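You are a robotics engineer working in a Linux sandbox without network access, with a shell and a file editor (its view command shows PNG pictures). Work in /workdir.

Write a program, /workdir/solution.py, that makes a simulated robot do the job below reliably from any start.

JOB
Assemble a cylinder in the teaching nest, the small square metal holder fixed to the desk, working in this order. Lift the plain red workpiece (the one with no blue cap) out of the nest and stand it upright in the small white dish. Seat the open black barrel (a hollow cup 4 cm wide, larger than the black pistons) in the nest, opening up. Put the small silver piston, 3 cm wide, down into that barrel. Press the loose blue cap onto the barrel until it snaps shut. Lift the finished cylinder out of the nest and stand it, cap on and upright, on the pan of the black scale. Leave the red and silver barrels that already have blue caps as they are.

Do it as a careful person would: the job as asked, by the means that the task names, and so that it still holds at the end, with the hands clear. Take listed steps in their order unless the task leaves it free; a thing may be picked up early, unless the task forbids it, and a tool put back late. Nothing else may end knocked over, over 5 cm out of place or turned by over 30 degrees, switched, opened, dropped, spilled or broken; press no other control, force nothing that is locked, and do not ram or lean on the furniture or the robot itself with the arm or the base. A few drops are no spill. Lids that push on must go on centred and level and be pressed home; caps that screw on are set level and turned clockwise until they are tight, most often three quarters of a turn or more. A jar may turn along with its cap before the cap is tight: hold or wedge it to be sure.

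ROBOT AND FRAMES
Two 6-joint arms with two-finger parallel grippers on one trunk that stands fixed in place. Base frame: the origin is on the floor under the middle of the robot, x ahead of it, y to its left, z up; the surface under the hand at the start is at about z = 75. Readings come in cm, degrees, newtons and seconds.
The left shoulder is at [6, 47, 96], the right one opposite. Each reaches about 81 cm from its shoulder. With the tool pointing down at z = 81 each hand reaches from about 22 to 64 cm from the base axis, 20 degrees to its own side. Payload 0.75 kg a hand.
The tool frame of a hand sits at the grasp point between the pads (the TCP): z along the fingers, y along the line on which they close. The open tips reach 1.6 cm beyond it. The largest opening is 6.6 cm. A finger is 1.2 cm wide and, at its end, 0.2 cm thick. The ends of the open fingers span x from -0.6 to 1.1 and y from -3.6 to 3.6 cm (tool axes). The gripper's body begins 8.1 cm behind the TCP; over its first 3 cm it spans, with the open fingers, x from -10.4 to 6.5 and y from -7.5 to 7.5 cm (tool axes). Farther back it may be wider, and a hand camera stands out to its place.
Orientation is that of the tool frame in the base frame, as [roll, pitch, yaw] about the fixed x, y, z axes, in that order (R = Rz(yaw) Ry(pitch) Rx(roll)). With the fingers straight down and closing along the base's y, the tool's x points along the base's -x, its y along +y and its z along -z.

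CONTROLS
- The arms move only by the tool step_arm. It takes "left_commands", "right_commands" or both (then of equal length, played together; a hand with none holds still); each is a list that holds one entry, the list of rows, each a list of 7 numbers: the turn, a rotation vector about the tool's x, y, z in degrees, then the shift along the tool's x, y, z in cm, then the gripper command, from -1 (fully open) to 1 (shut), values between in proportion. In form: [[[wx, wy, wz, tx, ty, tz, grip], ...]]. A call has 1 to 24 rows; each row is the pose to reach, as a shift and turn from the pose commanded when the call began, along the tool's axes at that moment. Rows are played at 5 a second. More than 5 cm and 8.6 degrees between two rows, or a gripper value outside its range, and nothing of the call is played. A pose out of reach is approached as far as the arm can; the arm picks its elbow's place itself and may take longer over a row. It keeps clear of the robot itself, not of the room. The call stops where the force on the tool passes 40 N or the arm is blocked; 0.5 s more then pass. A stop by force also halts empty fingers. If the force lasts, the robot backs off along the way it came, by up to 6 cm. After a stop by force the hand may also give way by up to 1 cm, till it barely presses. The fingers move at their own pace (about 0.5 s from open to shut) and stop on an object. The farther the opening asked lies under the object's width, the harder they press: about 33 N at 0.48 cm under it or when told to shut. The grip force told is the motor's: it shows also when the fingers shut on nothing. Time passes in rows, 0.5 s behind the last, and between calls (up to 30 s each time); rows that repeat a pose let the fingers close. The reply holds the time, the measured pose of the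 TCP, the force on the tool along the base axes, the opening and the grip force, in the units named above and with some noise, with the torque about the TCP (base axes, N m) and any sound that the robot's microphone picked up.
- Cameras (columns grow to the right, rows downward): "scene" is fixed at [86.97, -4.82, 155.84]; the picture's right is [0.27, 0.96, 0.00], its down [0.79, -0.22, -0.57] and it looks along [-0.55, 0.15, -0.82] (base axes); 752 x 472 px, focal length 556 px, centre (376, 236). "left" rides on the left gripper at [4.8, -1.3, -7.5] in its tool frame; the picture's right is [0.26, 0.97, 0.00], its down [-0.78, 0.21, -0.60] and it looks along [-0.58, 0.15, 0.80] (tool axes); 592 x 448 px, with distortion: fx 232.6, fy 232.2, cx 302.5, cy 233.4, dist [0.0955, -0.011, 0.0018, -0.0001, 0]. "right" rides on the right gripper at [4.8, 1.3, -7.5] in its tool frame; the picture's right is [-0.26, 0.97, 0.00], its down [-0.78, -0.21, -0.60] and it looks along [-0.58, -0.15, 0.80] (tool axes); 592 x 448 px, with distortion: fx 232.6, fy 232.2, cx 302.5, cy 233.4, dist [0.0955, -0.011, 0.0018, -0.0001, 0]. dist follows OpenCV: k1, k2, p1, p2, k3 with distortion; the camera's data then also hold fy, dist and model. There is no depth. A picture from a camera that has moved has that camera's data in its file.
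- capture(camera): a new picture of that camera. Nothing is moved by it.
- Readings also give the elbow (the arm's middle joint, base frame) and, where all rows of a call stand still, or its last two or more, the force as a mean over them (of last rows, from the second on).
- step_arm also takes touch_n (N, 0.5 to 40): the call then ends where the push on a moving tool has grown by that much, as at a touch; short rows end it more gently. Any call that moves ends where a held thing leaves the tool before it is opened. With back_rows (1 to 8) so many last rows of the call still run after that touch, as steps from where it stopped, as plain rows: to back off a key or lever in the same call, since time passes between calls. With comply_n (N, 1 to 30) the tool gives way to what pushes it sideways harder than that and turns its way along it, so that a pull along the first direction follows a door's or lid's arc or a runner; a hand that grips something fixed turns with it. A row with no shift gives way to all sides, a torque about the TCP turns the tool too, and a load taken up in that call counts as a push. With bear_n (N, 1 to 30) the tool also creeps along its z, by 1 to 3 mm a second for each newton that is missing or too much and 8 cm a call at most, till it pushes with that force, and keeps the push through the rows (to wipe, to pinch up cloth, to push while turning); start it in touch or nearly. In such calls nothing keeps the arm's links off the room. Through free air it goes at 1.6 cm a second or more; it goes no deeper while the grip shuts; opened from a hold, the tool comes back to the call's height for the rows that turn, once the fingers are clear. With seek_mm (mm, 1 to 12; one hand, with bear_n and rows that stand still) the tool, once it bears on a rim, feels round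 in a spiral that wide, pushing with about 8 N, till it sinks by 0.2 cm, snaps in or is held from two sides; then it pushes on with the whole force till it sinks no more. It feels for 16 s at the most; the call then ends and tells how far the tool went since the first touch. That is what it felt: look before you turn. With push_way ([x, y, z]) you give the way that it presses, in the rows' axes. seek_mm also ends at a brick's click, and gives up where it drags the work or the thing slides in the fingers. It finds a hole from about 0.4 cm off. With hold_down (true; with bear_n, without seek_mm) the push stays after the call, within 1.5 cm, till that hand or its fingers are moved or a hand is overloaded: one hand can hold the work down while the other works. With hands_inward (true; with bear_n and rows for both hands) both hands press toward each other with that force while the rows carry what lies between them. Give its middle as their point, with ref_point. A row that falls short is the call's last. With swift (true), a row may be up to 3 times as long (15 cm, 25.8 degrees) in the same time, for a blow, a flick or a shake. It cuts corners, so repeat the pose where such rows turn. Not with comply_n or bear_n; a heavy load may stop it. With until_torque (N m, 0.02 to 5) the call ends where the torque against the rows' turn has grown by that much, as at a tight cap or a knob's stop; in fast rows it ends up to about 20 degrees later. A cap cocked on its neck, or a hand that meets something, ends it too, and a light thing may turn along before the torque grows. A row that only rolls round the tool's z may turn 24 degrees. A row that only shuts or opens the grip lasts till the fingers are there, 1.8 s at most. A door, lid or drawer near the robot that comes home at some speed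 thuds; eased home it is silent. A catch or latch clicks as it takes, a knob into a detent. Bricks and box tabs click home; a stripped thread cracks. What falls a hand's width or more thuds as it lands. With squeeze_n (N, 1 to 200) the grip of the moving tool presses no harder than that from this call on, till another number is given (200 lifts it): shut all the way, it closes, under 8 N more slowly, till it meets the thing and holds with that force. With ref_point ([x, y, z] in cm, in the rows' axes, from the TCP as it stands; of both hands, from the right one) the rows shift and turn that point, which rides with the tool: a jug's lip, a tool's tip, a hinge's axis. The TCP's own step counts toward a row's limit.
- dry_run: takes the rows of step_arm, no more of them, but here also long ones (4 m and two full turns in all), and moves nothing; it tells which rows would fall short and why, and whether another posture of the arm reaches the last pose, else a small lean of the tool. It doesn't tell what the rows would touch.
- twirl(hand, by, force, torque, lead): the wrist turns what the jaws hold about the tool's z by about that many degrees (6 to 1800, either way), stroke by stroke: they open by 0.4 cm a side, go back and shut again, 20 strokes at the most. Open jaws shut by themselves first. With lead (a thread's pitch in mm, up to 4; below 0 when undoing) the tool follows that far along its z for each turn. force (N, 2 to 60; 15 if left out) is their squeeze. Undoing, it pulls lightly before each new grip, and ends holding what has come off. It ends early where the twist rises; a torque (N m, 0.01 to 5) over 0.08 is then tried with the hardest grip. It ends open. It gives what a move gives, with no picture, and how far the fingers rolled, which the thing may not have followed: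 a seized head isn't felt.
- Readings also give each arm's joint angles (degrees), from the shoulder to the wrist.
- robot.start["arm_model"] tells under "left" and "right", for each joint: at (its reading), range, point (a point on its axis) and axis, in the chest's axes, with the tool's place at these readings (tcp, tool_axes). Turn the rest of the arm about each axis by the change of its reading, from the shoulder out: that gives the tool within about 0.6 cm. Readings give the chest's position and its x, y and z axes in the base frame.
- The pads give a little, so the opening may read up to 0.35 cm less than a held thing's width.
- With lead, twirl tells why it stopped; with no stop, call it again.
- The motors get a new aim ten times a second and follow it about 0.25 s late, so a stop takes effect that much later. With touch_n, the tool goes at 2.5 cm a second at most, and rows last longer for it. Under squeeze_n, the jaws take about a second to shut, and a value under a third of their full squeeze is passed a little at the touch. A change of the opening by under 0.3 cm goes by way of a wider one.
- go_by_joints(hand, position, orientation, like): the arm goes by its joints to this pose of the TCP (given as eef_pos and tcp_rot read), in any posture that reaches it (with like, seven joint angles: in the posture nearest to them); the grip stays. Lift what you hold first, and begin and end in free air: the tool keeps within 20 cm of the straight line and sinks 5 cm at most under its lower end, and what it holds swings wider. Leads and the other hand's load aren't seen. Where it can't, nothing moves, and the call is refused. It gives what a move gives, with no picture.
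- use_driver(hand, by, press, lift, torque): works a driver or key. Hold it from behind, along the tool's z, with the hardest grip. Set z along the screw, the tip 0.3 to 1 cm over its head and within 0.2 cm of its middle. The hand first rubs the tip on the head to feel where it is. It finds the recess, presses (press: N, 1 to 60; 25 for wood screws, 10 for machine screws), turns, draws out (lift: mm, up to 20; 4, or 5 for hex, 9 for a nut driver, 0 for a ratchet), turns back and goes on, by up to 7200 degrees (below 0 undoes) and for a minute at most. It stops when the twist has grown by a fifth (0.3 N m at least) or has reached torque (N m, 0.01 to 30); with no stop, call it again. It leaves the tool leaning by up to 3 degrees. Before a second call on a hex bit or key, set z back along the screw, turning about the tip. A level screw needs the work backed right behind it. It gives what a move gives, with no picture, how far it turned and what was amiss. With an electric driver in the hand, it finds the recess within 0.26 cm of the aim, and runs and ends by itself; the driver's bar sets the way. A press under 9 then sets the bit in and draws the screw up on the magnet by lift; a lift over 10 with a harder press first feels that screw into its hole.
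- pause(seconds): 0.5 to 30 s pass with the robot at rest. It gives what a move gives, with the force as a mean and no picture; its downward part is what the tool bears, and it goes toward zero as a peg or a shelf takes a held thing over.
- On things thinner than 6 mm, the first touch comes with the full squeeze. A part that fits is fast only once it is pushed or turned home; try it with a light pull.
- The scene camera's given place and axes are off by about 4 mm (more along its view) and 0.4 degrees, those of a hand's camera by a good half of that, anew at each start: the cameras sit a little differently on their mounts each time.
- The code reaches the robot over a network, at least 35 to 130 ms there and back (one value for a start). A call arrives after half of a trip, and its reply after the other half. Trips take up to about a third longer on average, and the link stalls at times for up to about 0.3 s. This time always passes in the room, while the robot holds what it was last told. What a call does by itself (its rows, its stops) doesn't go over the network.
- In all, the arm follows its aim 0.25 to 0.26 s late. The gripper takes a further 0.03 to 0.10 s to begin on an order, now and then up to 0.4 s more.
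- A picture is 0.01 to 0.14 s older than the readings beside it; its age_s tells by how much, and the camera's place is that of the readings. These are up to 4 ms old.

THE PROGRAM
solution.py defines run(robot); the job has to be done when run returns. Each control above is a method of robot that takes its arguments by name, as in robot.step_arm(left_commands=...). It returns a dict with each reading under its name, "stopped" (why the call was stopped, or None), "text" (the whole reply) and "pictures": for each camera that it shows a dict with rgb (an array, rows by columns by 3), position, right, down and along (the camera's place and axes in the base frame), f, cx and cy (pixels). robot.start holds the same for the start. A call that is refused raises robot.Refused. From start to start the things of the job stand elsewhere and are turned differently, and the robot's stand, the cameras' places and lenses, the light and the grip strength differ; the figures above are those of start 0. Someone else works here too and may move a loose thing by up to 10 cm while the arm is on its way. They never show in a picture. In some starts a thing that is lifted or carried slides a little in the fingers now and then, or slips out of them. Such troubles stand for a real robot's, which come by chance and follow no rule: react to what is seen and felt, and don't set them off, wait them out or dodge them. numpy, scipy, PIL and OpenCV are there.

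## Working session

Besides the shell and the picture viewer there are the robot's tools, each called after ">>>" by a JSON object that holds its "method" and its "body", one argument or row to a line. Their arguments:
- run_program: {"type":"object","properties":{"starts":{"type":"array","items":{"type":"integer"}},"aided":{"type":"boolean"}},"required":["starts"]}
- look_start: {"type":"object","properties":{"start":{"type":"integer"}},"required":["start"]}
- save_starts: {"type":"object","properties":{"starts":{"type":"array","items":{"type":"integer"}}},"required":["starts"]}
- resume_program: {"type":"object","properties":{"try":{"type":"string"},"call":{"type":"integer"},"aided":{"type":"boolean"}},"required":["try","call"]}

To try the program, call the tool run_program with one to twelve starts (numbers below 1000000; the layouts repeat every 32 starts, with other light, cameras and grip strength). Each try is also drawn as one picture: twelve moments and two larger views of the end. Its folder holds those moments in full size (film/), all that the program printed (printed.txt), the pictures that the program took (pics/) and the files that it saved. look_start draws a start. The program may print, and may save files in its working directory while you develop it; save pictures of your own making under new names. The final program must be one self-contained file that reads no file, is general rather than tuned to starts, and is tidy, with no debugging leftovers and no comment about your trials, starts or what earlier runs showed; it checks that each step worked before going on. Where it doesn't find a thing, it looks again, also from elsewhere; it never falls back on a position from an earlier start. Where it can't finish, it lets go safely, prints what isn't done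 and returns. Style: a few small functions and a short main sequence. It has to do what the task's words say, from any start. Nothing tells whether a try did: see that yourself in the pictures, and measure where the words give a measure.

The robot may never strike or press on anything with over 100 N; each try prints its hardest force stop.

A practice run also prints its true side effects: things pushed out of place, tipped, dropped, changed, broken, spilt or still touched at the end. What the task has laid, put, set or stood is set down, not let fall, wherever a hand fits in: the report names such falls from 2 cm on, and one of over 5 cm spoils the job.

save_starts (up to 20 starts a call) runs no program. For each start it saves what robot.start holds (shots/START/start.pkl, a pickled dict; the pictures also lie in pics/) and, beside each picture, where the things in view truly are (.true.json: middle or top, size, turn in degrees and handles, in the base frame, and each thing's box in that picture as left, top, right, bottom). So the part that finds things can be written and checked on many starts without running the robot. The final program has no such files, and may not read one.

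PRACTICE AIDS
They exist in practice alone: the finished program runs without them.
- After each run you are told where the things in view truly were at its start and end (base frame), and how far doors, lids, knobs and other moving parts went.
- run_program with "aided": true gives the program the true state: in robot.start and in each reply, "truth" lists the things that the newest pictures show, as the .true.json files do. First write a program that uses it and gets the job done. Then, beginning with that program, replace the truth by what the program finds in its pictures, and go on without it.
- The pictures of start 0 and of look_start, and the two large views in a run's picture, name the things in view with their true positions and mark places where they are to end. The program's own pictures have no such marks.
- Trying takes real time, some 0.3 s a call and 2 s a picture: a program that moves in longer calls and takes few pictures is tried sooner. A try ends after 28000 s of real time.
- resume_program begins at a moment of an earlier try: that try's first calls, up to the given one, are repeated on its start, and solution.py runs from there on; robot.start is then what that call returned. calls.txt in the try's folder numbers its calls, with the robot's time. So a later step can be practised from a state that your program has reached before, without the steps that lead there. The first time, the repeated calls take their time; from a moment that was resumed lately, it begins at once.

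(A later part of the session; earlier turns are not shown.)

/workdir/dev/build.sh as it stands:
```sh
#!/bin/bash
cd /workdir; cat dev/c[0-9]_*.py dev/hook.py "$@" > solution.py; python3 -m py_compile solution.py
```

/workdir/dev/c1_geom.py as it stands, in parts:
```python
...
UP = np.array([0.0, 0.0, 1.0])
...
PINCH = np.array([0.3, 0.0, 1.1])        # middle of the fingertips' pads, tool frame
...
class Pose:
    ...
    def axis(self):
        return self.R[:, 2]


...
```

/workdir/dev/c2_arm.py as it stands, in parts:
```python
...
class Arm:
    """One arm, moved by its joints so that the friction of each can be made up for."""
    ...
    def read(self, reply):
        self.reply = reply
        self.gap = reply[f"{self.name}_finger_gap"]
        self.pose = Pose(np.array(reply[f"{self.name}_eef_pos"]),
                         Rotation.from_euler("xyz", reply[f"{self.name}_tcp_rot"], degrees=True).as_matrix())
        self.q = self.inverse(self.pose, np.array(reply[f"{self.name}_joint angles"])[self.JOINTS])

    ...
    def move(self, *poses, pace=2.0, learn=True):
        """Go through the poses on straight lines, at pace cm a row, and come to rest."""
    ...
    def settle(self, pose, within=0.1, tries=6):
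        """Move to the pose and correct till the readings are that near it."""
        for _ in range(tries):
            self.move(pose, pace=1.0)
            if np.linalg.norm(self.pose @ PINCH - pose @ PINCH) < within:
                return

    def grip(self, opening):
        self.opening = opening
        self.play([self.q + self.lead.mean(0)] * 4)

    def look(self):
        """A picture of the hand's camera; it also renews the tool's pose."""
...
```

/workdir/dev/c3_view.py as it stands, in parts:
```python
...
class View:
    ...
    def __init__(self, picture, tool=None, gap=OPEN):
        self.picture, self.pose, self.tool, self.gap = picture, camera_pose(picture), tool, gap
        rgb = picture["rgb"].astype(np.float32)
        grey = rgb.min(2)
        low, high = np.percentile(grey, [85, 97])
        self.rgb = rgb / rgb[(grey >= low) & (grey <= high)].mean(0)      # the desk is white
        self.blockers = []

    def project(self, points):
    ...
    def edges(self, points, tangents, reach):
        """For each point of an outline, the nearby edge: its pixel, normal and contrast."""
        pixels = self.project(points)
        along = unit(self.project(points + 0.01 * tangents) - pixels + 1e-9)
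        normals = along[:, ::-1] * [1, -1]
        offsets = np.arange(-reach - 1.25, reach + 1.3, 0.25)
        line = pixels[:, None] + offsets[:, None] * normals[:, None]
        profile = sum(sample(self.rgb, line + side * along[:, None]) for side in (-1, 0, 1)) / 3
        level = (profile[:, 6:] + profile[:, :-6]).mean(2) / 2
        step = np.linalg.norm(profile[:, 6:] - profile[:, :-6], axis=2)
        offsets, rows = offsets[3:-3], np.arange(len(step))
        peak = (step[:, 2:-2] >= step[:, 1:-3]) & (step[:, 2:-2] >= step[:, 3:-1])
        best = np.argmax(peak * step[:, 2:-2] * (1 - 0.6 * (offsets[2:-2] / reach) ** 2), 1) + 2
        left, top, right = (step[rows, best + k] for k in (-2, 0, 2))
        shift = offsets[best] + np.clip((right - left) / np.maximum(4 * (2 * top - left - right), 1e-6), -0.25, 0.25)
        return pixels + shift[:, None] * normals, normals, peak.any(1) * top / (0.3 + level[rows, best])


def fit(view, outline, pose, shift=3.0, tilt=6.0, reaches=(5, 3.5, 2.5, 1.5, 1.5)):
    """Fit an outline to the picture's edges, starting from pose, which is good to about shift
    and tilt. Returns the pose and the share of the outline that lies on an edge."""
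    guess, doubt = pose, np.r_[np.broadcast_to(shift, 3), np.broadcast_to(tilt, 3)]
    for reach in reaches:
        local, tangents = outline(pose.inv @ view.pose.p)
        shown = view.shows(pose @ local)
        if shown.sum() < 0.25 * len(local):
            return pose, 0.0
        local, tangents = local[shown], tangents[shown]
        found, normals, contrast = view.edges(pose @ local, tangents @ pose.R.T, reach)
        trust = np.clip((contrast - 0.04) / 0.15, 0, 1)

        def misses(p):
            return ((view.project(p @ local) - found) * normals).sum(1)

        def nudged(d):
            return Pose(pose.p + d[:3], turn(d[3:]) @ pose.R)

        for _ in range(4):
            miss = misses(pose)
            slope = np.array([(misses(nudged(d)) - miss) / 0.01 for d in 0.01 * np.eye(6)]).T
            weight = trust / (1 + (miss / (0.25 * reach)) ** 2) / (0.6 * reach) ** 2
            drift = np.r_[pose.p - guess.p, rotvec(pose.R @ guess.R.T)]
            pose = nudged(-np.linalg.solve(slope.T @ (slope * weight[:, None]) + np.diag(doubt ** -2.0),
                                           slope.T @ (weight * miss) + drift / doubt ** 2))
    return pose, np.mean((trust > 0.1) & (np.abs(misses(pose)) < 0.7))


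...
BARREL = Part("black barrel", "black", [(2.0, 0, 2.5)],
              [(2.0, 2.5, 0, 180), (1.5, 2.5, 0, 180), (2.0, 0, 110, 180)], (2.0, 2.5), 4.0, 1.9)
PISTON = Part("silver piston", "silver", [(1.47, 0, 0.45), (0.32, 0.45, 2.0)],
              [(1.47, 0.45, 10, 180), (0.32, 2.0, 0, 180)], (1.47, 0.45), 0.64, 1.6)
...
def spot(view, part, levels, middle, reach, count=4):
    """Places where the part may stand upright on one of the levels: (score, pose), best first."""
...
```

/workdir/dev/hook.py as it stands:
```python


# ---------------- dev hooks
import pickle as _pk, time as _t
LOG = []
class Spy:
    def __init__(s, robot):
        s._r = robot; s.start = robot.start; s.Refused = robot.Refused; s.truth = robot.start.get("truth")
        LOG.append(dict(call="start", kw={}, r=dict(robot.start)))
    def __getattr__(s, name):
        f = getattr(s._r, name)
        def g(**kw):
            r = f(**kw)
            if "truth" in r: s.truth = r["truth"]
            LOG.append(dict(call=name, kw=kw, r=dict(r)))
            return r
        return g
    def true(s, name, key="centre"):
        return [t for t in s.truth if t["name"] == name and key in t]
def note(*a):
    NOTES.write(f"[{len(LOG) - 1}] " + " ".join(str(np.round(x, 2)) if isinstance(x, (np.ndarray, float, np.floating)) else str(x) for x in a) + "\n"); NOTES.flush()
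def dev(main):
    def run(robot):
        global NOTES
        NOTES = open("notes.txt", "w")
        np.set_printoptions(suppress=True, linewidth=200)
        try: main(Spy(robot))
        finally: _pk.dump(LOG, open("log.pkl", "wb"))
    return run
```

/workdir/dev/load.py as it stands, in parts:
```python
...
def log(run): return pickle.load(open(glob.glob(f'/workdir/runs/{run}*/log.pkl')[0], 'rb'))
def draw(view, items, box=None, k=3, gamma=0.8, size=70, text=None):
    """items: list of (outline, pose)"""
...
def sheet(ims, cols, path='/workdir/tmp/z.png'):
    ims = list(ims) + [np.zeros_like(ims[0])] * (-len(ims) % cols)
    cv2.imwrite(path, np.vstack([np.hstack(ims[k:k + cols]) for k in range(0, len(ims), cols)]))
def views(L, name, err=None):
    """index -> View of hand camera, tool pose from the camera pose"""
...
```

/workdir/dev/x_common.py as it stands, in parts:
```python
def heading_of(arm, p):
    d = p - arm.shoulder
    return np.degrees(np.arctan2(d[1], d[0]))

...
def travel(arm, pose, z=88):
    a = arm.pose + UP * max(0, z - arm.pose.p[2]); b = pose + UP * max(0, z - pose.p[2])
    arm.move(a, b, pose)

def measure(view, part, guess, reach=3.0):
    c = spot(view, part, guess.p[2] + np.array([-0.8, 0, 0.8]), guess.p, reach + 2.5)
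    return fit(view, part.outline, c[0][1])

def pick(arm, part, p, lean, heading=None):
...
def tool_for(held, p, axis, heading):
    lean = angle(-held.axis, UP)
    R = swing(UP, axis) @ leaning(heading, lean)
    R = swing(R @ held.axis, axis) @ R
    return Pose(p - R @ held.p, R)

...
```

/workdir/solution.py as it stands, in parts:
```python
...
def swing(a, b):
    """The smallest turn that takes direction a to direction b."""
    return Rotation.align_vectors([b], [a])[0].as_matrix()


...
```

View /workdir/tmp/z.png

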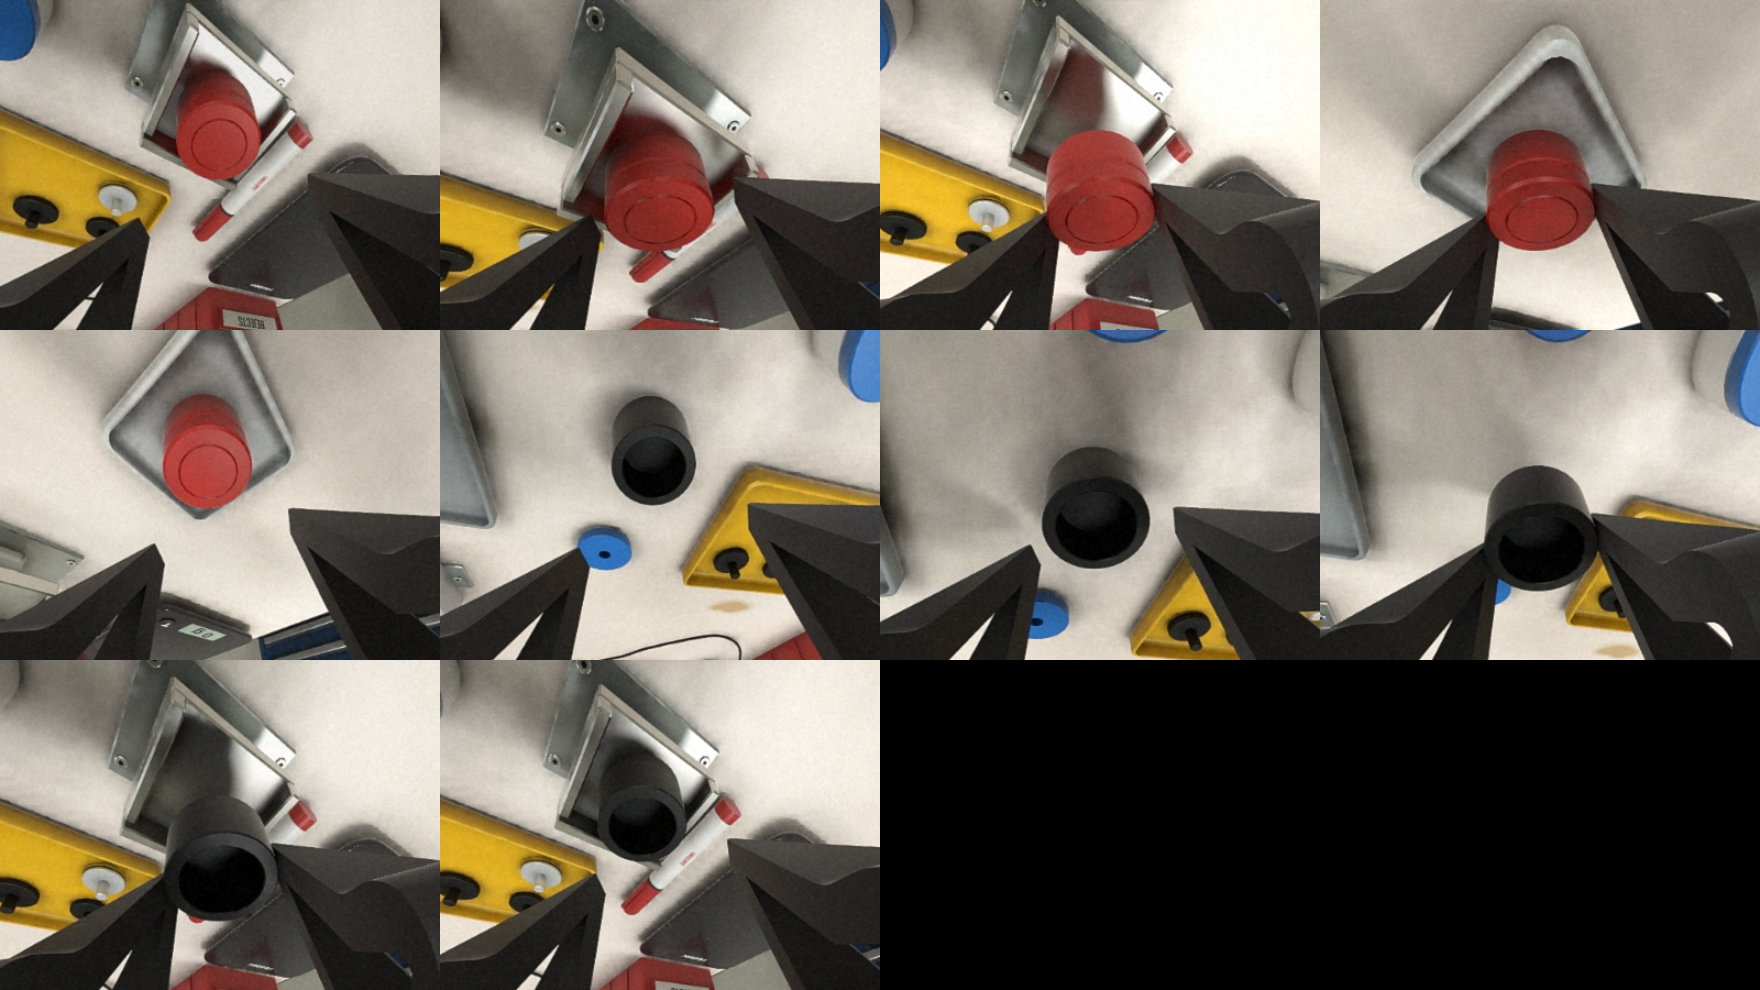

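```bash
cd /workdir && cat > tmp/a10.py <<'E'
exec(open('/workdir/dev/load.py').read())
L=log('004'); V=views(L,'right',[-.11,-.04,-.16]); ims=[]
for i,p in ((36,[56.8,-17.5,74.8]),(40,[56.8,-17.5,74.8]),(58,[48.4,-1.2,78.7])):
    v=V[i]
    c=spot(v,BARREL,p[2]+np.array([-.8,0,.8]),p,5.5)
    pose,sh=fit(v,BARREL.outline,c[0][1]); print(c[0][1].p,pose.p.round(2),np.degrees(pose.axis[:2]).round(1),sh)
    ims.append(draw(v,[(BARREL.outline,pose),(BARREL.outline,c[0][1])],k=4,gamma=.5))
sheet(ims,3)
E
python3 tmp/a10.py
```

```text
[ 57.675 -17.25   74.   ] [ 56.79 -17.44  74.72] [8.8 1.1] 0.6297709923664122
[ 56.925 -17.5    74.8  ] [ 56.88 -17.53  74.88] [-1.1  0.3] 0.8549618320610687
[49.15  -0.825 77.9  ] [48.52 -0.98 78.29] [ 7.5 -2.1] 0.5877862595419847
```

View /workdir/tmp/z.png

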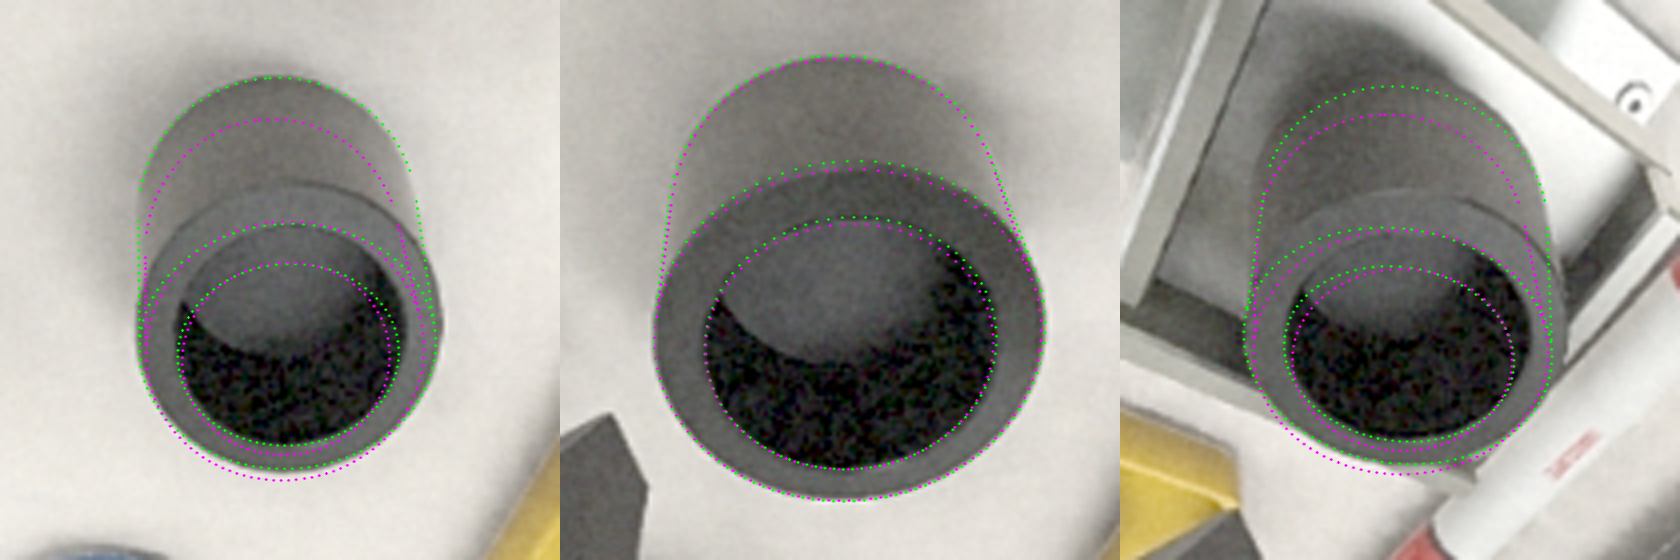

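```bash
cd /workdir && python3 - <<'E'
s=open('dev/c3_view.py').read()
s=s.replace("""        level = (profile[:, 6:] + profile[:, :-6]).mean(2) / 2
""","")
s=s.replace("""        return pixels + shift[:, None] * normals, normals, peak.any(1) * top / (0.3 + level[rows, best])
""","""        return pixels + shift[:, None] * normals, normals, peak.any(1) * np.clip((top / self.grain - 1.5) / 4, 0, 1)
""")
s=s.replace("its pixel, normal and contrast.","its pixel, its normal and how clear it is.")
s=s.replace("""        self.blockers = []
""","""        self.grain = 0.004 + np.median(np.linalg.norm(np.diff(cv2.blur(self.rgb, (1, 3)), axis=1), axis=2))
        self.blockers = []
""")
s=s.replace("""        found, normals, contrast = view.edges(pose @ local, tangents @ pose.R.T, reach)
        trust = np.clip((contrast - 0.04) / 0.15, 0, 1)
""","""        found, normals, trust = view.edges(pose @ local, tangents @ pose.R.T, reach)
""")
s=s.replace("np.mean((trust > 0.1) & (np.abs(misses(pose)) < 0.7))","np.mean(np.sqrt(trust) / (1 + (misses(pose) / 0.6) ** 4))")
open('dev/c3_view.py','w').write(s)
s=open('dev/x_common.py').read()
s=s.replace("""    c = spot(view, part, guess.p[2] + np.array([-0.8, 0, 0.8]), guess.p, reach + 2.5)
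    return fit(view, part.outline, c[0][1])""","""    c = spot(view, part, guess.p[2] + np.arange(-0.8, 0.9, 0.4), guess.p, reach + 2.5, 6)
    return max((fit(view, part.outline, p) for _, p in c), key=lambda f: f[1])""")
open('dev/x_common.py','w').write(s)
s=open('dev/hook.py').read()
s=s.replace("""        LOG.append(dict(call="start\"""","""        if "RESUME" in globals():
            import glob
            old = _pk.load(open(glob.glob(f"/workdir/runs/{RESUME[0]}*/log.pkl")[0], "rb"))
            s.start = dict(old[0]["r"]); s.now = robot.pause(seconds=0.5)
        LOG.append(dict(call="start\"""").replace("r=dict(robot.start)","r=dict(s.start)")
open('dev/hook.py','w').write(s)
E
cat > tmp/a10.py <<'E'
exec(open('/workdir/dev/load.py').read()); exec(open('/workdir/dev/x_common.py').read())
L=log('004'); V=views(L,'right',[-.11,-.04,-.16]); ims=[]
for i,p in ((36,[56.8,-17.5,74.8]),(38,[56.8,-17.5,74.8]),(40,[56.8,-17.5,74.8]),(43,[56.8,-17.5,74.8]),(55,[48.4,-1.2,78.7]),(58,[48.4,-1.2,78.7])):
    v=V[i]
    pose,sh=measure(v,BARREL,Pose(np.array(p))); print(v.grain,pose.p.round(2),np.degrees(pose.axis[:2]).round(1),sh)
    ims.append(draw(v,[(BARREL.outline,pose)],k=4,gamma=.5))
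E
python3 tmp/a10.py
cat > dev/e4.py <<'E'
RESUME = ("004", 58)
def main(robot):
    arm = Arm(robot, "right"); arm.read(robot.now); arm.mount_error = np.array([-.11, -.04, -.16])
    nest = np.array([48.4, -1.2, 78.7])
    held, axis = pick(arm, PISTON, [59.7, -3.5, 75.4], 36)
    hd = heading_of(arm, nest)
    goal = tool_for(held, nest + 2.5 * UP, UP, hd)
    travel(arm, goal + 3.5 * UP)
    v = arm.look(); v.blockers = [(PISTON, arm.pose @ held)]
    barrel, share = measure(v, BARREL, Pose(nest)); note("barrel", barrel.p, np.degrees(barrel.axis[:2]), share)
    for h in (2.0, 1.2, 0.6, 0.3):
        goal = tool_for(held, barrel @ [0, 0, 2.5 + h], barrel.axis, hd)
        arm.settle(goal, 0.1 if h > 0.5 else 0.05)
        v = arm.look()
        piston, s1 = fit(v, PISTON.outline, arm.pose @ held, 0.2, 3); held = arm.pose.inv @ piston
        v.blockers = [(PISTON, piston)]
        barrel, s2 = fit(v, BARREL.outline, barrel, 0.2, 1.5)
        note(h, "held", held.p, s1, "barrel", barrel.p, np.degrees(barrel.axis[:2]), s2, "rel", (barrel.inv @ piston).p, np.degrees((barrel.inv @ piston).axis[:2]), "miss", arm.pose @ PINCH - goal @ PINCH)
    robot.capture(camera="scene")
    note(robot.true("silver piston"), robot.true("black cylinder barrel"))
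    for h in (-0.2, -0.6, -1.0):
        goal = tool_for(held, barrel @ [0, 0, 2.5 + h], barrel.axis, hd)
        arm.move(goal, pace=0.3, learn=False); arm.look()
        note(h, "miss", arm.pose @ PINCH - goal @ PINCH, [(t["centre"], t["tilt"]) for t in robot.true("silver piston") + robot.true("black cylinder barrel")])
    arm.grip(1.3); arm.look()
    arm.move(arm.pose + 4 * UP, pace=0.5); arm.look()
    note([(t["centre"], t["tilt"]) for t in robot.true("silver piston") + robot.true("black cylinder barrel")])
run = dev(main)
E
dev/build.sh dev/x_common.py dev/e4.py
```

```text
0.01888023 [ 56.87 -17.45  74.86] [-1.5 -0.6] 0.8617203023976682
0.019349925 [ 56.86 -17.53  74.88] [-0.8  0.2] 0.8412263853534147
0.018499017 [ 56.88 -17.53  74.88] [-1.1  0.3] 0.7662868250638496
0.020514058 [ 56.86 -17.5   74.88] [-1.  -0.2] 0.7526482376768475
0.01731586 [48.34 -1.22 79.  ] [-3.7 -2.7] 0.5877815471947713
0.017567465 [48.35 -1.23 78.64] [-0.8 -0.2] 0.713664951369397
```

>>> {"method": "resume_program", "body": {
  "try": "004_start5",
  "call": 58,
  "aided": true
}}

```text
start 5: the program ran to its end; ended at 140 s after 46 calls; force stops 0; side effects: none; picture: runs/005_start5/film.png
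truly, at the start (base frame, cm): red workpiece middle [48.5, -1.5, 80.0], turned -90.0 degrees; white weighing dish top [32.9, 2.2, 75.2], turned -94.0 degrees; black cylinder barrel middle [56.8, -17.6, 76.2], turned -97.0 degrees; teaching nest on the desk top [48.5, -1.5, 78.8], turned -90.0 degrees; silver piston middle [59.7, -3.5, 76.4], turned -90.0 degrees; black cylinder barrel top [56.8, -17.6, 75.3], turned -97.0 degrees; parts scale pan top [58.8, 18.0, 76.8], turned -90.0 degrees; blue barrel cap middle [50.0, -19.0, 77.8], turned -90.0 degrees; red cylinder barrel middle [50.0, -19.0, 76.2], turned -90.0 degrees; blue barrel cap middle [50.0, -11.0, 77.8], turned -90.0 degrees; white weighing dish middle [32.9, 2.2, 75.6], turned -94.0 degrees; parts scale tare button middle [48.4, 12.5, 76.9], slid to -0.0 (shut 0.0, open 0.2); grey workpiece pallet middle [54.5, -35.0, 75.6], turned -90.0 degrees; silver cylinder barrel middle [50.0, -11.0, 76.2], turned -90.0 degrees; marker pen middle [54.0, 5.0, 75.9], turned -2.0 degrees; parts scale middle [57.0, 18.0, 75.9], turned -90.0 degrees
truly, at the end (base frame, cm): red workpiece middle [33.0, 2.3, 76.6], turned -75.0 degrees; white weighing dish top [33.0, 2.4, 75.2], turned -94.0 degrees; black cylinder barrel middle [48.6, -1.2, 80.0], turned -78.0 degrees; teaching nest on the desk top [48.5, -1.5, 78.8], turned -90.0 degrees; silver piston middle [48.6, -1.2, 80.2], turned -90.0 degrees; black cylinder barrel top [48.6, -1.2, 79.1], turned -78.0 degrees; parts scale pan top [58.8, 18.0, 76.8], turned -90.0 degrees; blue barrel cap middle [50.0, -11.0, 77.8], turned -90.0 degrees; marker pen middle [54.0, 5.0, 75.9], turned -2.0 degrees; silver cylinder barrel middle [50.0, -11.0, 76.2], turned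 -90.0 degrees; parts scale tare button middle [48.4, 12.5, 76.9], slid to -0.0 (shut 0.0, open 0.2); yellow piston tray middle [62.0, -6.0, 75.8], turned -90.0 degrees; white weighing dish middle [33.0, 2.4, 75.6], turned -94.0 degrees; black piston middle [64.3, -3.5, 76.4], turned -90.0 degrees; blue barrel cap middle [50.0, -19.0, 77.8], turned -90.0 degrees; red cylinder barrel middle [50.0, -19.0, 76.2], turned -90.0 degrees
truly, parts that move: parts scale tare button slides from 0 (shut) to 2 (open) mm: -0 at the start, -0 to -0 on the way, -0 at the end
```

```bash
cd /workdir && ls runs; cut -c1-330 runs/005*/notes.txt
```

```text
002_start5
003_start5
004_start5
005_start5
[3] silver piston [59.78 -3.21 75.27] [-0.92 -0.97] 0.74
[5]  h 3.0 miss [-0.07  0.03  0.08] [59.53 -3.33 75.54] [-1.83 -1.69] 0.62 [ 0.15 -0.47  0.14  0.41  0.15  0.25 -0.19 -2.7  -0.6  -0.2  -0.71 -0.36]
[7]  h 1.2 miss [-0.12 -0.08 -0.08] [59.48 -3.4  75.57] [-2.32 -1.72] 0.71 [ 0.15 -0.37 -0.09  0.41  0.15  0.02 -0.19 -2.7  -0.6  -0.2  -0.68 -0.36]
[14]  h 0 miss [-0.13  0.09  0.01] [59.51 -3.36 75.54] [-2.99 -2.26] 0.69 [ 0.2  -0.5  -0.24 -0.09  0.07  0.32 -0.19 -2.98 -0.6  -0.19 -0.55  0.22]
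[15] gap 0.65 33.2
[18] held [ 1.21 -0.16  2.44] [1.2  0.02 2.48] [-0.59  0.   -0.81] [-0.58  0.   -0.81] 0.84 [{'name': 'silver piston', 'centre': [59.7, -3.3, 80.5], 'size': [3.0, 3.0, 2.0], 'yaw': -89.0, 'tilt': 0, 'foot_top_z': [79.5, 81.5]}]
[20] barrel [48.2  -1.14 78.74] [ 0.08 -0.35] 0.73
[24] 2.0 held [1.22 0.01 2.46] 0.83 barrel [48.23 -1.1  78.72] [-0.43 -1.  ] 0.64 rel [-0.03  0.    4.57] [0.75 1.18] miss [-0.02  0.02  0.03]
[26] 1.2 held [1.22 0.01 2.45] 0.86 barrel [48.21 -1.12 78.74] [-0.41 -0.9 ] 0.66 rel [-0.03  0.03  3.62] [0.07 0.05] miss [-0.04  0.03 -0.08]
[29] 0.6 held [ 1.21 -0.01  2.48] 0.86 barrel [48.22 -1.13 78.76] [-0.42 -0.77] 0.63 rel [-0.07  0.12  3.08] [-0.2  -0.15] miss [-0.09  0.1   0.03]
[34] 0.3 held [ 1.2  -0.01  2.51] 0.87 barrel [48.28 -1.13 78.74] [-0.47 -1.  ] 0.65 rel [-0.07  0.04  2.8 ] [-0.17  0.01] miss [-0.04  0.01 -0.  ]
[35] [{'name': 'silver piston', 'centre': [48.4, -1.2, 82.5], 'size': [3.0, 3.0, 2.0], 'yaw': -81.0, 'tilt': 2, 'foot_top_z': [81.4, 83.5]}] [{'name': 'black cylinder barrel', 'centre': [48.3, -1.4, 80.0], 'size': [4.0, 4.0, 2.5], 'yaw': -78.0, 'tilt': 0, 'foot_top_z': [78.8, 81.3]}]
[37] -0.2 miss [0.04 0.15 0.37] [([48.5, -1.1, 82.3], 2), ([48.4, -1.3, 80.0], 0)]
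[39] -0.6 miss [0.19 0.27 0.75] [([48.7, -1.0, 82.3], 1), ([48.5, -1.2, 80.1], 1)]
[41] -1.0 miss [0.24 0.32 1.15] [([48.7, -0.9, 82.3], 1), ([48.5, -1.2, 80.1], 1)]
[45] [([48.6, -1.2, 80.2], 0), ([48.6, -1.2, 80.0], 0)]
```

```bash
cd /workdir
cat > tmp/a10.py <<'E'
exec(open('/workdir/dev/load.py').read()); exec(open('/workdir/dev/x_common.py').read())
L=log('005'); V=views(L,'right',[-.11,-.04,-.16]); ims=[]; print(list(V))
for i in (3,7,14,18,26,34):
    v=V[i]
    g=Pose(np.array([59.6,-3.3,75.4])) if i<18 else v.tool@Pose(np.array([1.2,0,2.48]),swing(UP,np.array([-.58,0,-.81])))
    pose,sh=fit(v,PISTON.outline,g); print(pose.p.round(2),np.degrees(pose.axis[:2]).round(1),sh)
    ims.append(draw(v,[(PISTON.outline,pose)],k=5,gamma=.8,size=55))
sheet(ims,3)
E
python3 tmp/a10.py
```

```text
[3, 5, 7, 14, 16, 18, 20, 24, 26, 29, 34, 37, 39, 41, 43, 45]
[59.72 -3.24 75.29] [-3.2 -2.6] 0.6513624450440915
[59.47 -3.4  75.57] [-2.3 -1.7] 0.7074948395282951
[59.51 -3.35 75.54] [-3.  -2.3] 0.6925073084533903
[59.52 -3.15 79.61] [-3.  -2.5] 0.8454966660772014
[48.15 -1.14 82.35] [-0.3 -0.8] 0.8609859134168841
[48.19 -1.13 81.54] [-0.7 -1.1] 0.8729861133280639
```

View /workdir/tmp/z.png

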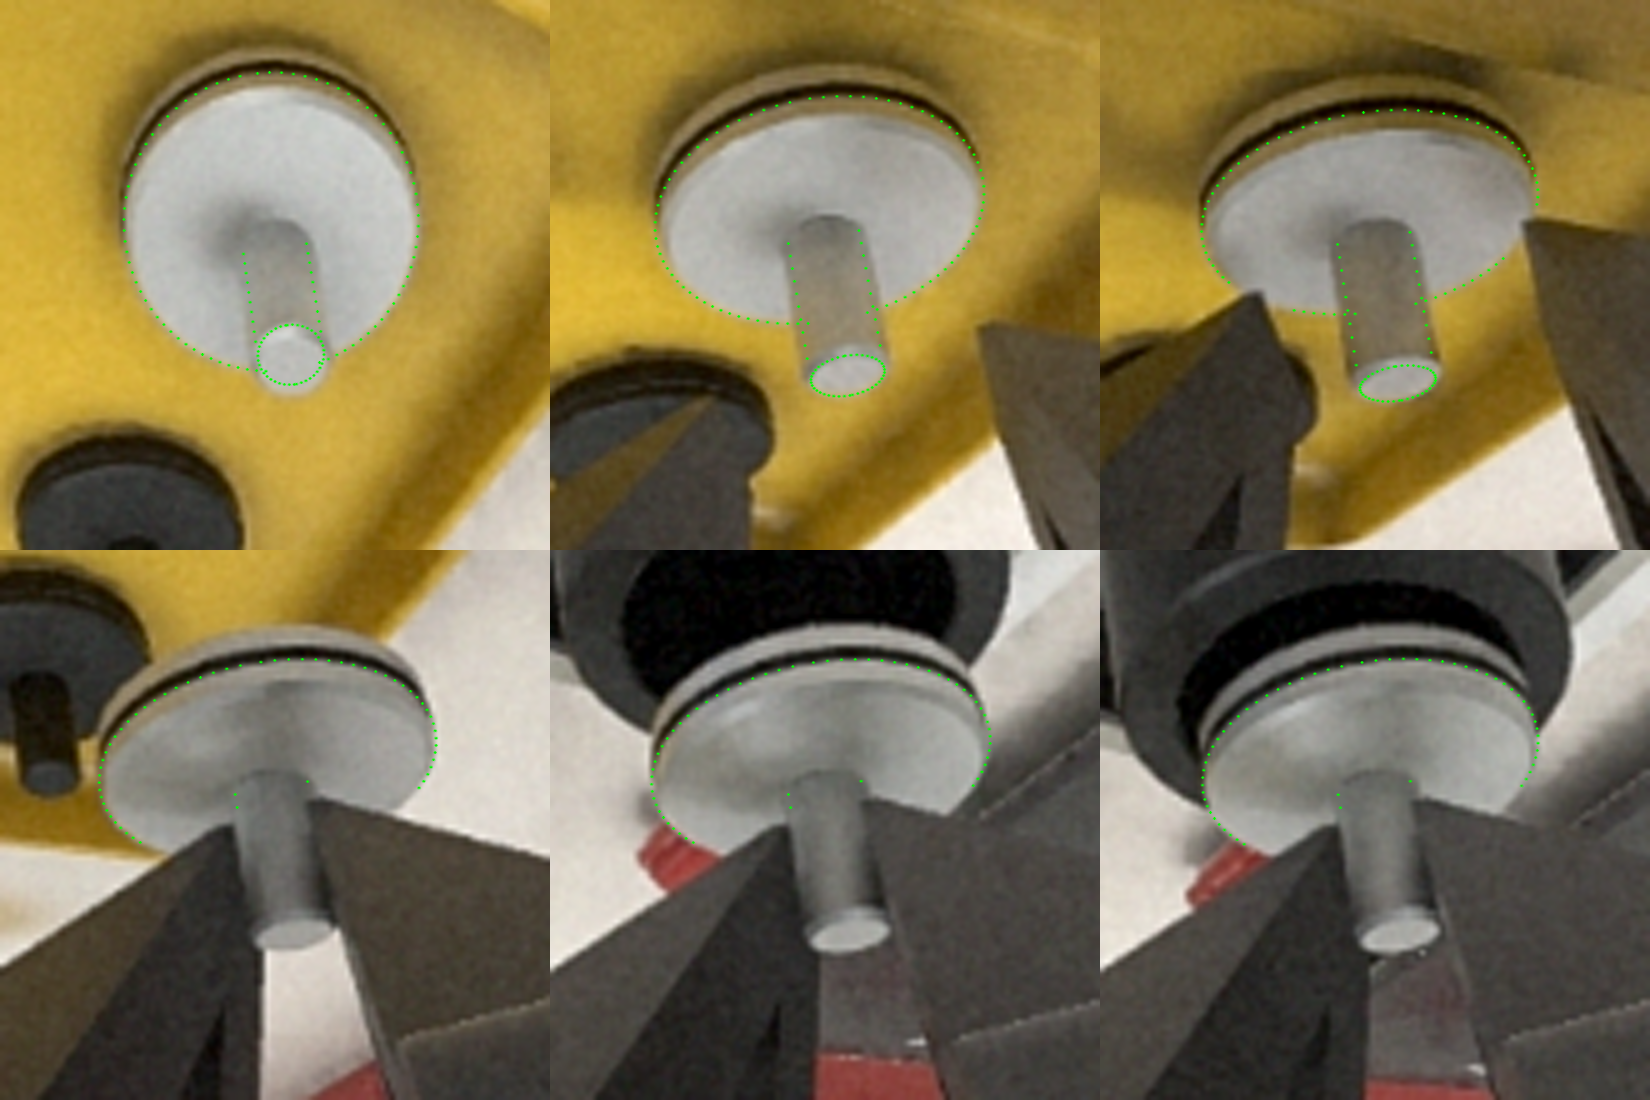

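```bash
cd /workdir; ls; ls dev; cat dev/c1_geom.py dev/c2_arm.py
```

```text
__pycache__
dev
pics
runs
shots
solution.py
start0
tmp
base.py
build.sh
c1_geom.py
c2_arm.py
c3_view.py
e1.py
e2.py
e3.py
e4.py
hook.py
kin.py
load.py
vis.py
x_common.py
"""Assemble a cylinder in the teaching nest and stand it on the scale.

Things are found in the scene picture and then measured from close by with the camera of the
hand that works on them, so that the errors of the arm's readings cancel. Units: cm, degrees.
"""
from dataclasses import dataclass, field
from functools import cached_property

import cv2
import numpy as np
from scipy.spatial.transform import Rotation

UP = np.array([0.0, 0.0, 1.0])
DESK = 75.0
OPEN = 6.6                               # widest gap of the fingers
PINCH = np.array([0.3, 0.0, 1.1])        # middle of the fingertips' pads, tool frame


class Trouble(Exception):
    """A step did not work."""


# ---------------------------------------------------------------- geometry

def unit(v):
    return v / np.linalg.norm(v, axis=-1, keepdims=True)


def turn(rotvec):
    return Rotation.from_rotvec(rotvec, degrees=True).as_matrix()


def rotvec(R):
    return Rotation.from_matrix(R).as_rotvec(degrees=True)


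def swing(a, b):
    """The smallest turn that takes direction a to direction b."""
    return Rotation.align_vectors([b], [a])[0].as_matrix()


def angle(a, b):
    return np.degrees(np.arccos(np.clip(unit(a) @ unit(b), -1, 1)))


def grid(*axes):
    return np.stack(np.meshgrid(*axes, indexing="ij"), -1)


@dataclass
class Pose:
    p: np.ndarray
    R: np.ndarray = field(default_factory=lambda: np.eye(3))

    def __matmul__(self, other):
        if isinstance(other, Pose):
            return Pose(self @ other.p, self.R @ other.R)
        return np.asarray(other) @ self.R.T + self.p

    def __add__(self, shift):
        return Pose(self.p + shift, self.R)

    @property
    def inv(self):
        return Pose(-self.p @ self.R, self.R.T)

    @property
    def axis(self):
        return self.R[:, 2]


def leaning(heading, lean):
    """Tool axes with the fingers closing level and leaning from straight down toward heading."""
    return turn([0, 0, heading]) @ turn([0, 180 - lean, 0])


def in_fingers(points, gap, margin):
    """Which points (tool frame) lie in the two wedge-shaped fingers."""
    x, y, back = points[..., 0], np.abs(points[..., 1]) - gap / 2, 1.6 - points[..., 2]
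    return ((back > -margin) & (back < 6.5) & (y > -margin) & (y < 0.28 + 0.45 * back + margin)
            & (x > -0.16 - 0.33 * back - margin) & (x < 0.8 + 0.25 * back + margin))


# ---------------------------------------------------------------- arms

class Arm:
    """One arm, moved by its joints so that the friction of each can be made up for."""

    JOINTS = [0, 1, 3, 4, 5, 6]

    def __init__(self, robot, name):
        self.robot, self.name = robot, name
        start, model = robot.start, robot.start["arm_model"][name]
        chest = Pose(np.array(start["chest position"]), np.array(start["chest axes"]).T)
        self.zero = np.array(model["at"])[self.JOINTS]
        self.limits = np.array(model["range"])[self.JOINTS].T
        self.points = chest @ np.array(model["point"])[self.JOINTS]
        self.axes = unit(np.array(model["axis"])[self.JOINTS] @ chest.R.T)
        self.home = Pose(chest @ model["tcp"], turn(rotvec(chest.R @ np.array(model["tool_axes"]).T)))
        self.shoulder = self.points[1]
        # How far each joint's command must lead it to turn it forward and backward.
        self.lead = np.array([[0.15, -0.3, 0.2, 0.2, 0.15, 0.25], [-0.15, -2.7, -0.6, -0.2, -0.5, -0.2]])
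        self.opening = OPEN
        self.read(start)
        self.command = None
        self.mount = self.pose.inv @ camera_pose(start["pictures"][name])
        self.mount_error = None
        self.backdrop = 0

    def forward(self, q):
        """Tool pose and Jacobian at joint angles q."""
        link, points, axes = Pose(np.zeros(3)), [], []
        for point, axis, R in zip(self.points, self.axes, turn(self.axes * (q - self.zero)[:, None])):
            points.append(link @ point)
            axes.append(link.R @ axis)
            link = link @ Pose(point - R @ point, R)
        tool = link @ self.home
        return tool, np.c_[np.radians(np.cross(axes, tool.p - points)), axes].T

    def inverse(self, pose, q):
        """Joint angles near q that reach the pose."""
        q = np.array(q, float)
        for _ in range(60):
            at, jacobian = self.forward(q)
            miss = np.r_[pose.p - at.p, rotvec(pose.R @ at.R.T)]
            if np.abs(miss).max() < 1e-3:
                return q
            step = np.linalg.solve(jacobian.T @ jacobian + 1e-5 * np.eye(6), jacobian.T @ miss)
            q += step * min(1, 10 / np.abs(step).max())
        raise Trouble(f"the {self.name} arm does not reach {pose.p.round(1)}")

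    def read(self, reply):
        self.reply = reply
        self.gap = reply[f"{self.name}_finger_gap"]
        self.pose = Pose(np.array(reply[f"{self.name}_eef_pos"]),
                         Rotation.from_euler("xyz", reply[f"{self.name}_tcp_rot"], degrees=True).as_matrix())
        self.q = self.inverse(self.pose, np.array(reply[f"{self.name}_joint angles"])[self.JOINTS])

    def anchor(self):
        """Command the arm to where it stands, so that the commanded pose is known."""
        pose = self.pose
        self.read(self.robot.go_by_joints(
            hand=self.name, position=pose.p.tolist(), like=self.reply[f"{self.name}_joint angles"],
            orientation=Rotation.from_matrix(pose.R).as_euler("xyz", degrees=True).tolist()))
        self.command = pose

    def play(self, path, **options):
        """Command the joint angles of path, one a row."""
        if self.command is None:
            self.anchor()
        poses = [self.command]
        for q in path:
            poses += between(poses[-1], self.forward(q)[0], 4.5, 8.0)
        for first in range(1, len(poses), 24):
            steps = [poses[first - 1].inv @ pose for pose in poses[first:first + 24]]
            rows = [[*rotvec(s.R).tolist(), *s.p.tolist(), 1 - 2 * self.opening / OPEN] for s in steps]
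            self.read(self.robot.step_arm(**{f"{self.name}_commands": [rows]}, **options))
            if self.reply["stopped"]:
                self.command = None
                raise Trouble(f"the {self.name} arm was stopped: {self.reply['stopped']}")
        self.command = poses[-1]

    def move(self, *poses, pace=2.0, learn=True):
        """Go through the poses on straight lines, at pace cm a row, and come to rest."""
        path, last = [self.q], self.pose
        for pose in poses:
            for step in between(last, pose, pace, 6.0):
                q = self.inverse(step, path[-1])
                path += list(np.linspace(path[-1], q, 2 + int(np.abs(q - path[-1])[:3].max() / (2 * pace)))[1:])
            last = pose
        path = np.array(path)
        way = np.tanh(np.diff(path, axis=0) / 0.03)
        middle, half = self.lead.mean(0), (self.lead[0] - self.lead[1]) / 2
        rows = path[1:] + middle + half * way
        self.play([path[0] + middle + half * way[0], *rows, rows[-1], rows[-1], rows[-1], path[-1] + middle])
        if learn:
            miss = np.clip(path[-1] - self.q, -0.5, 0.5)
            self.lead += 0.6 * miss * np.array([way[-1] > 0.7, way[-1] < -0.7])
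            self.lead[0] = np.maximum(self.lead[0], self.lead[1] + 0.1)

    def settle(self, pose, within=0.1, tries=6):
        """Move to the pose and correct till the readings are that near it."""
        for _ in range(tries):
            self.move(pose, pace=1.0)
            if np.linalg.norm(self.pose @ PINCH - pose @ PINCH) < within:
                return

    def grip(self, opening):
        self.opening = opening
        self.play([self.q + self.lead.mean(0)] * 4)

    def look(self):
        """A picture of the hand's camera; it also renews the tool's pose."""
        picture = self.robot.capture(camera=self.name)["pictures"][self.name]
        self.pose = camera_pose(picture) @ self.mount.inv
        self.q = self.inverse(self.pose, self.q)
        if self.gap > OPEN - 0.1:
            self.backdrop = np.maximum(self.backdrop, picture["rgb"])
        view = View(picture, self.pose, self.gap)
        if self.mount_error is not None:
            view.pose = view.pose + self.pose.R @ self.mount_error
        return view


def between(a, b, length, degrees):
    """Poses on the way from a to b, at most that far apart; the last is b."""
    spin = rotvec(b.R @ a.R.T)
    count = int(max(np.linalg.norm(b.p - a.p) / length, np.linalg.norm(spin) / degrees)) + 1
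    return [Pose(a.p + (b.p - a.p) * k / count, turn(spin * k / count) @ a.R) for k in range(1, count + 1)]
```

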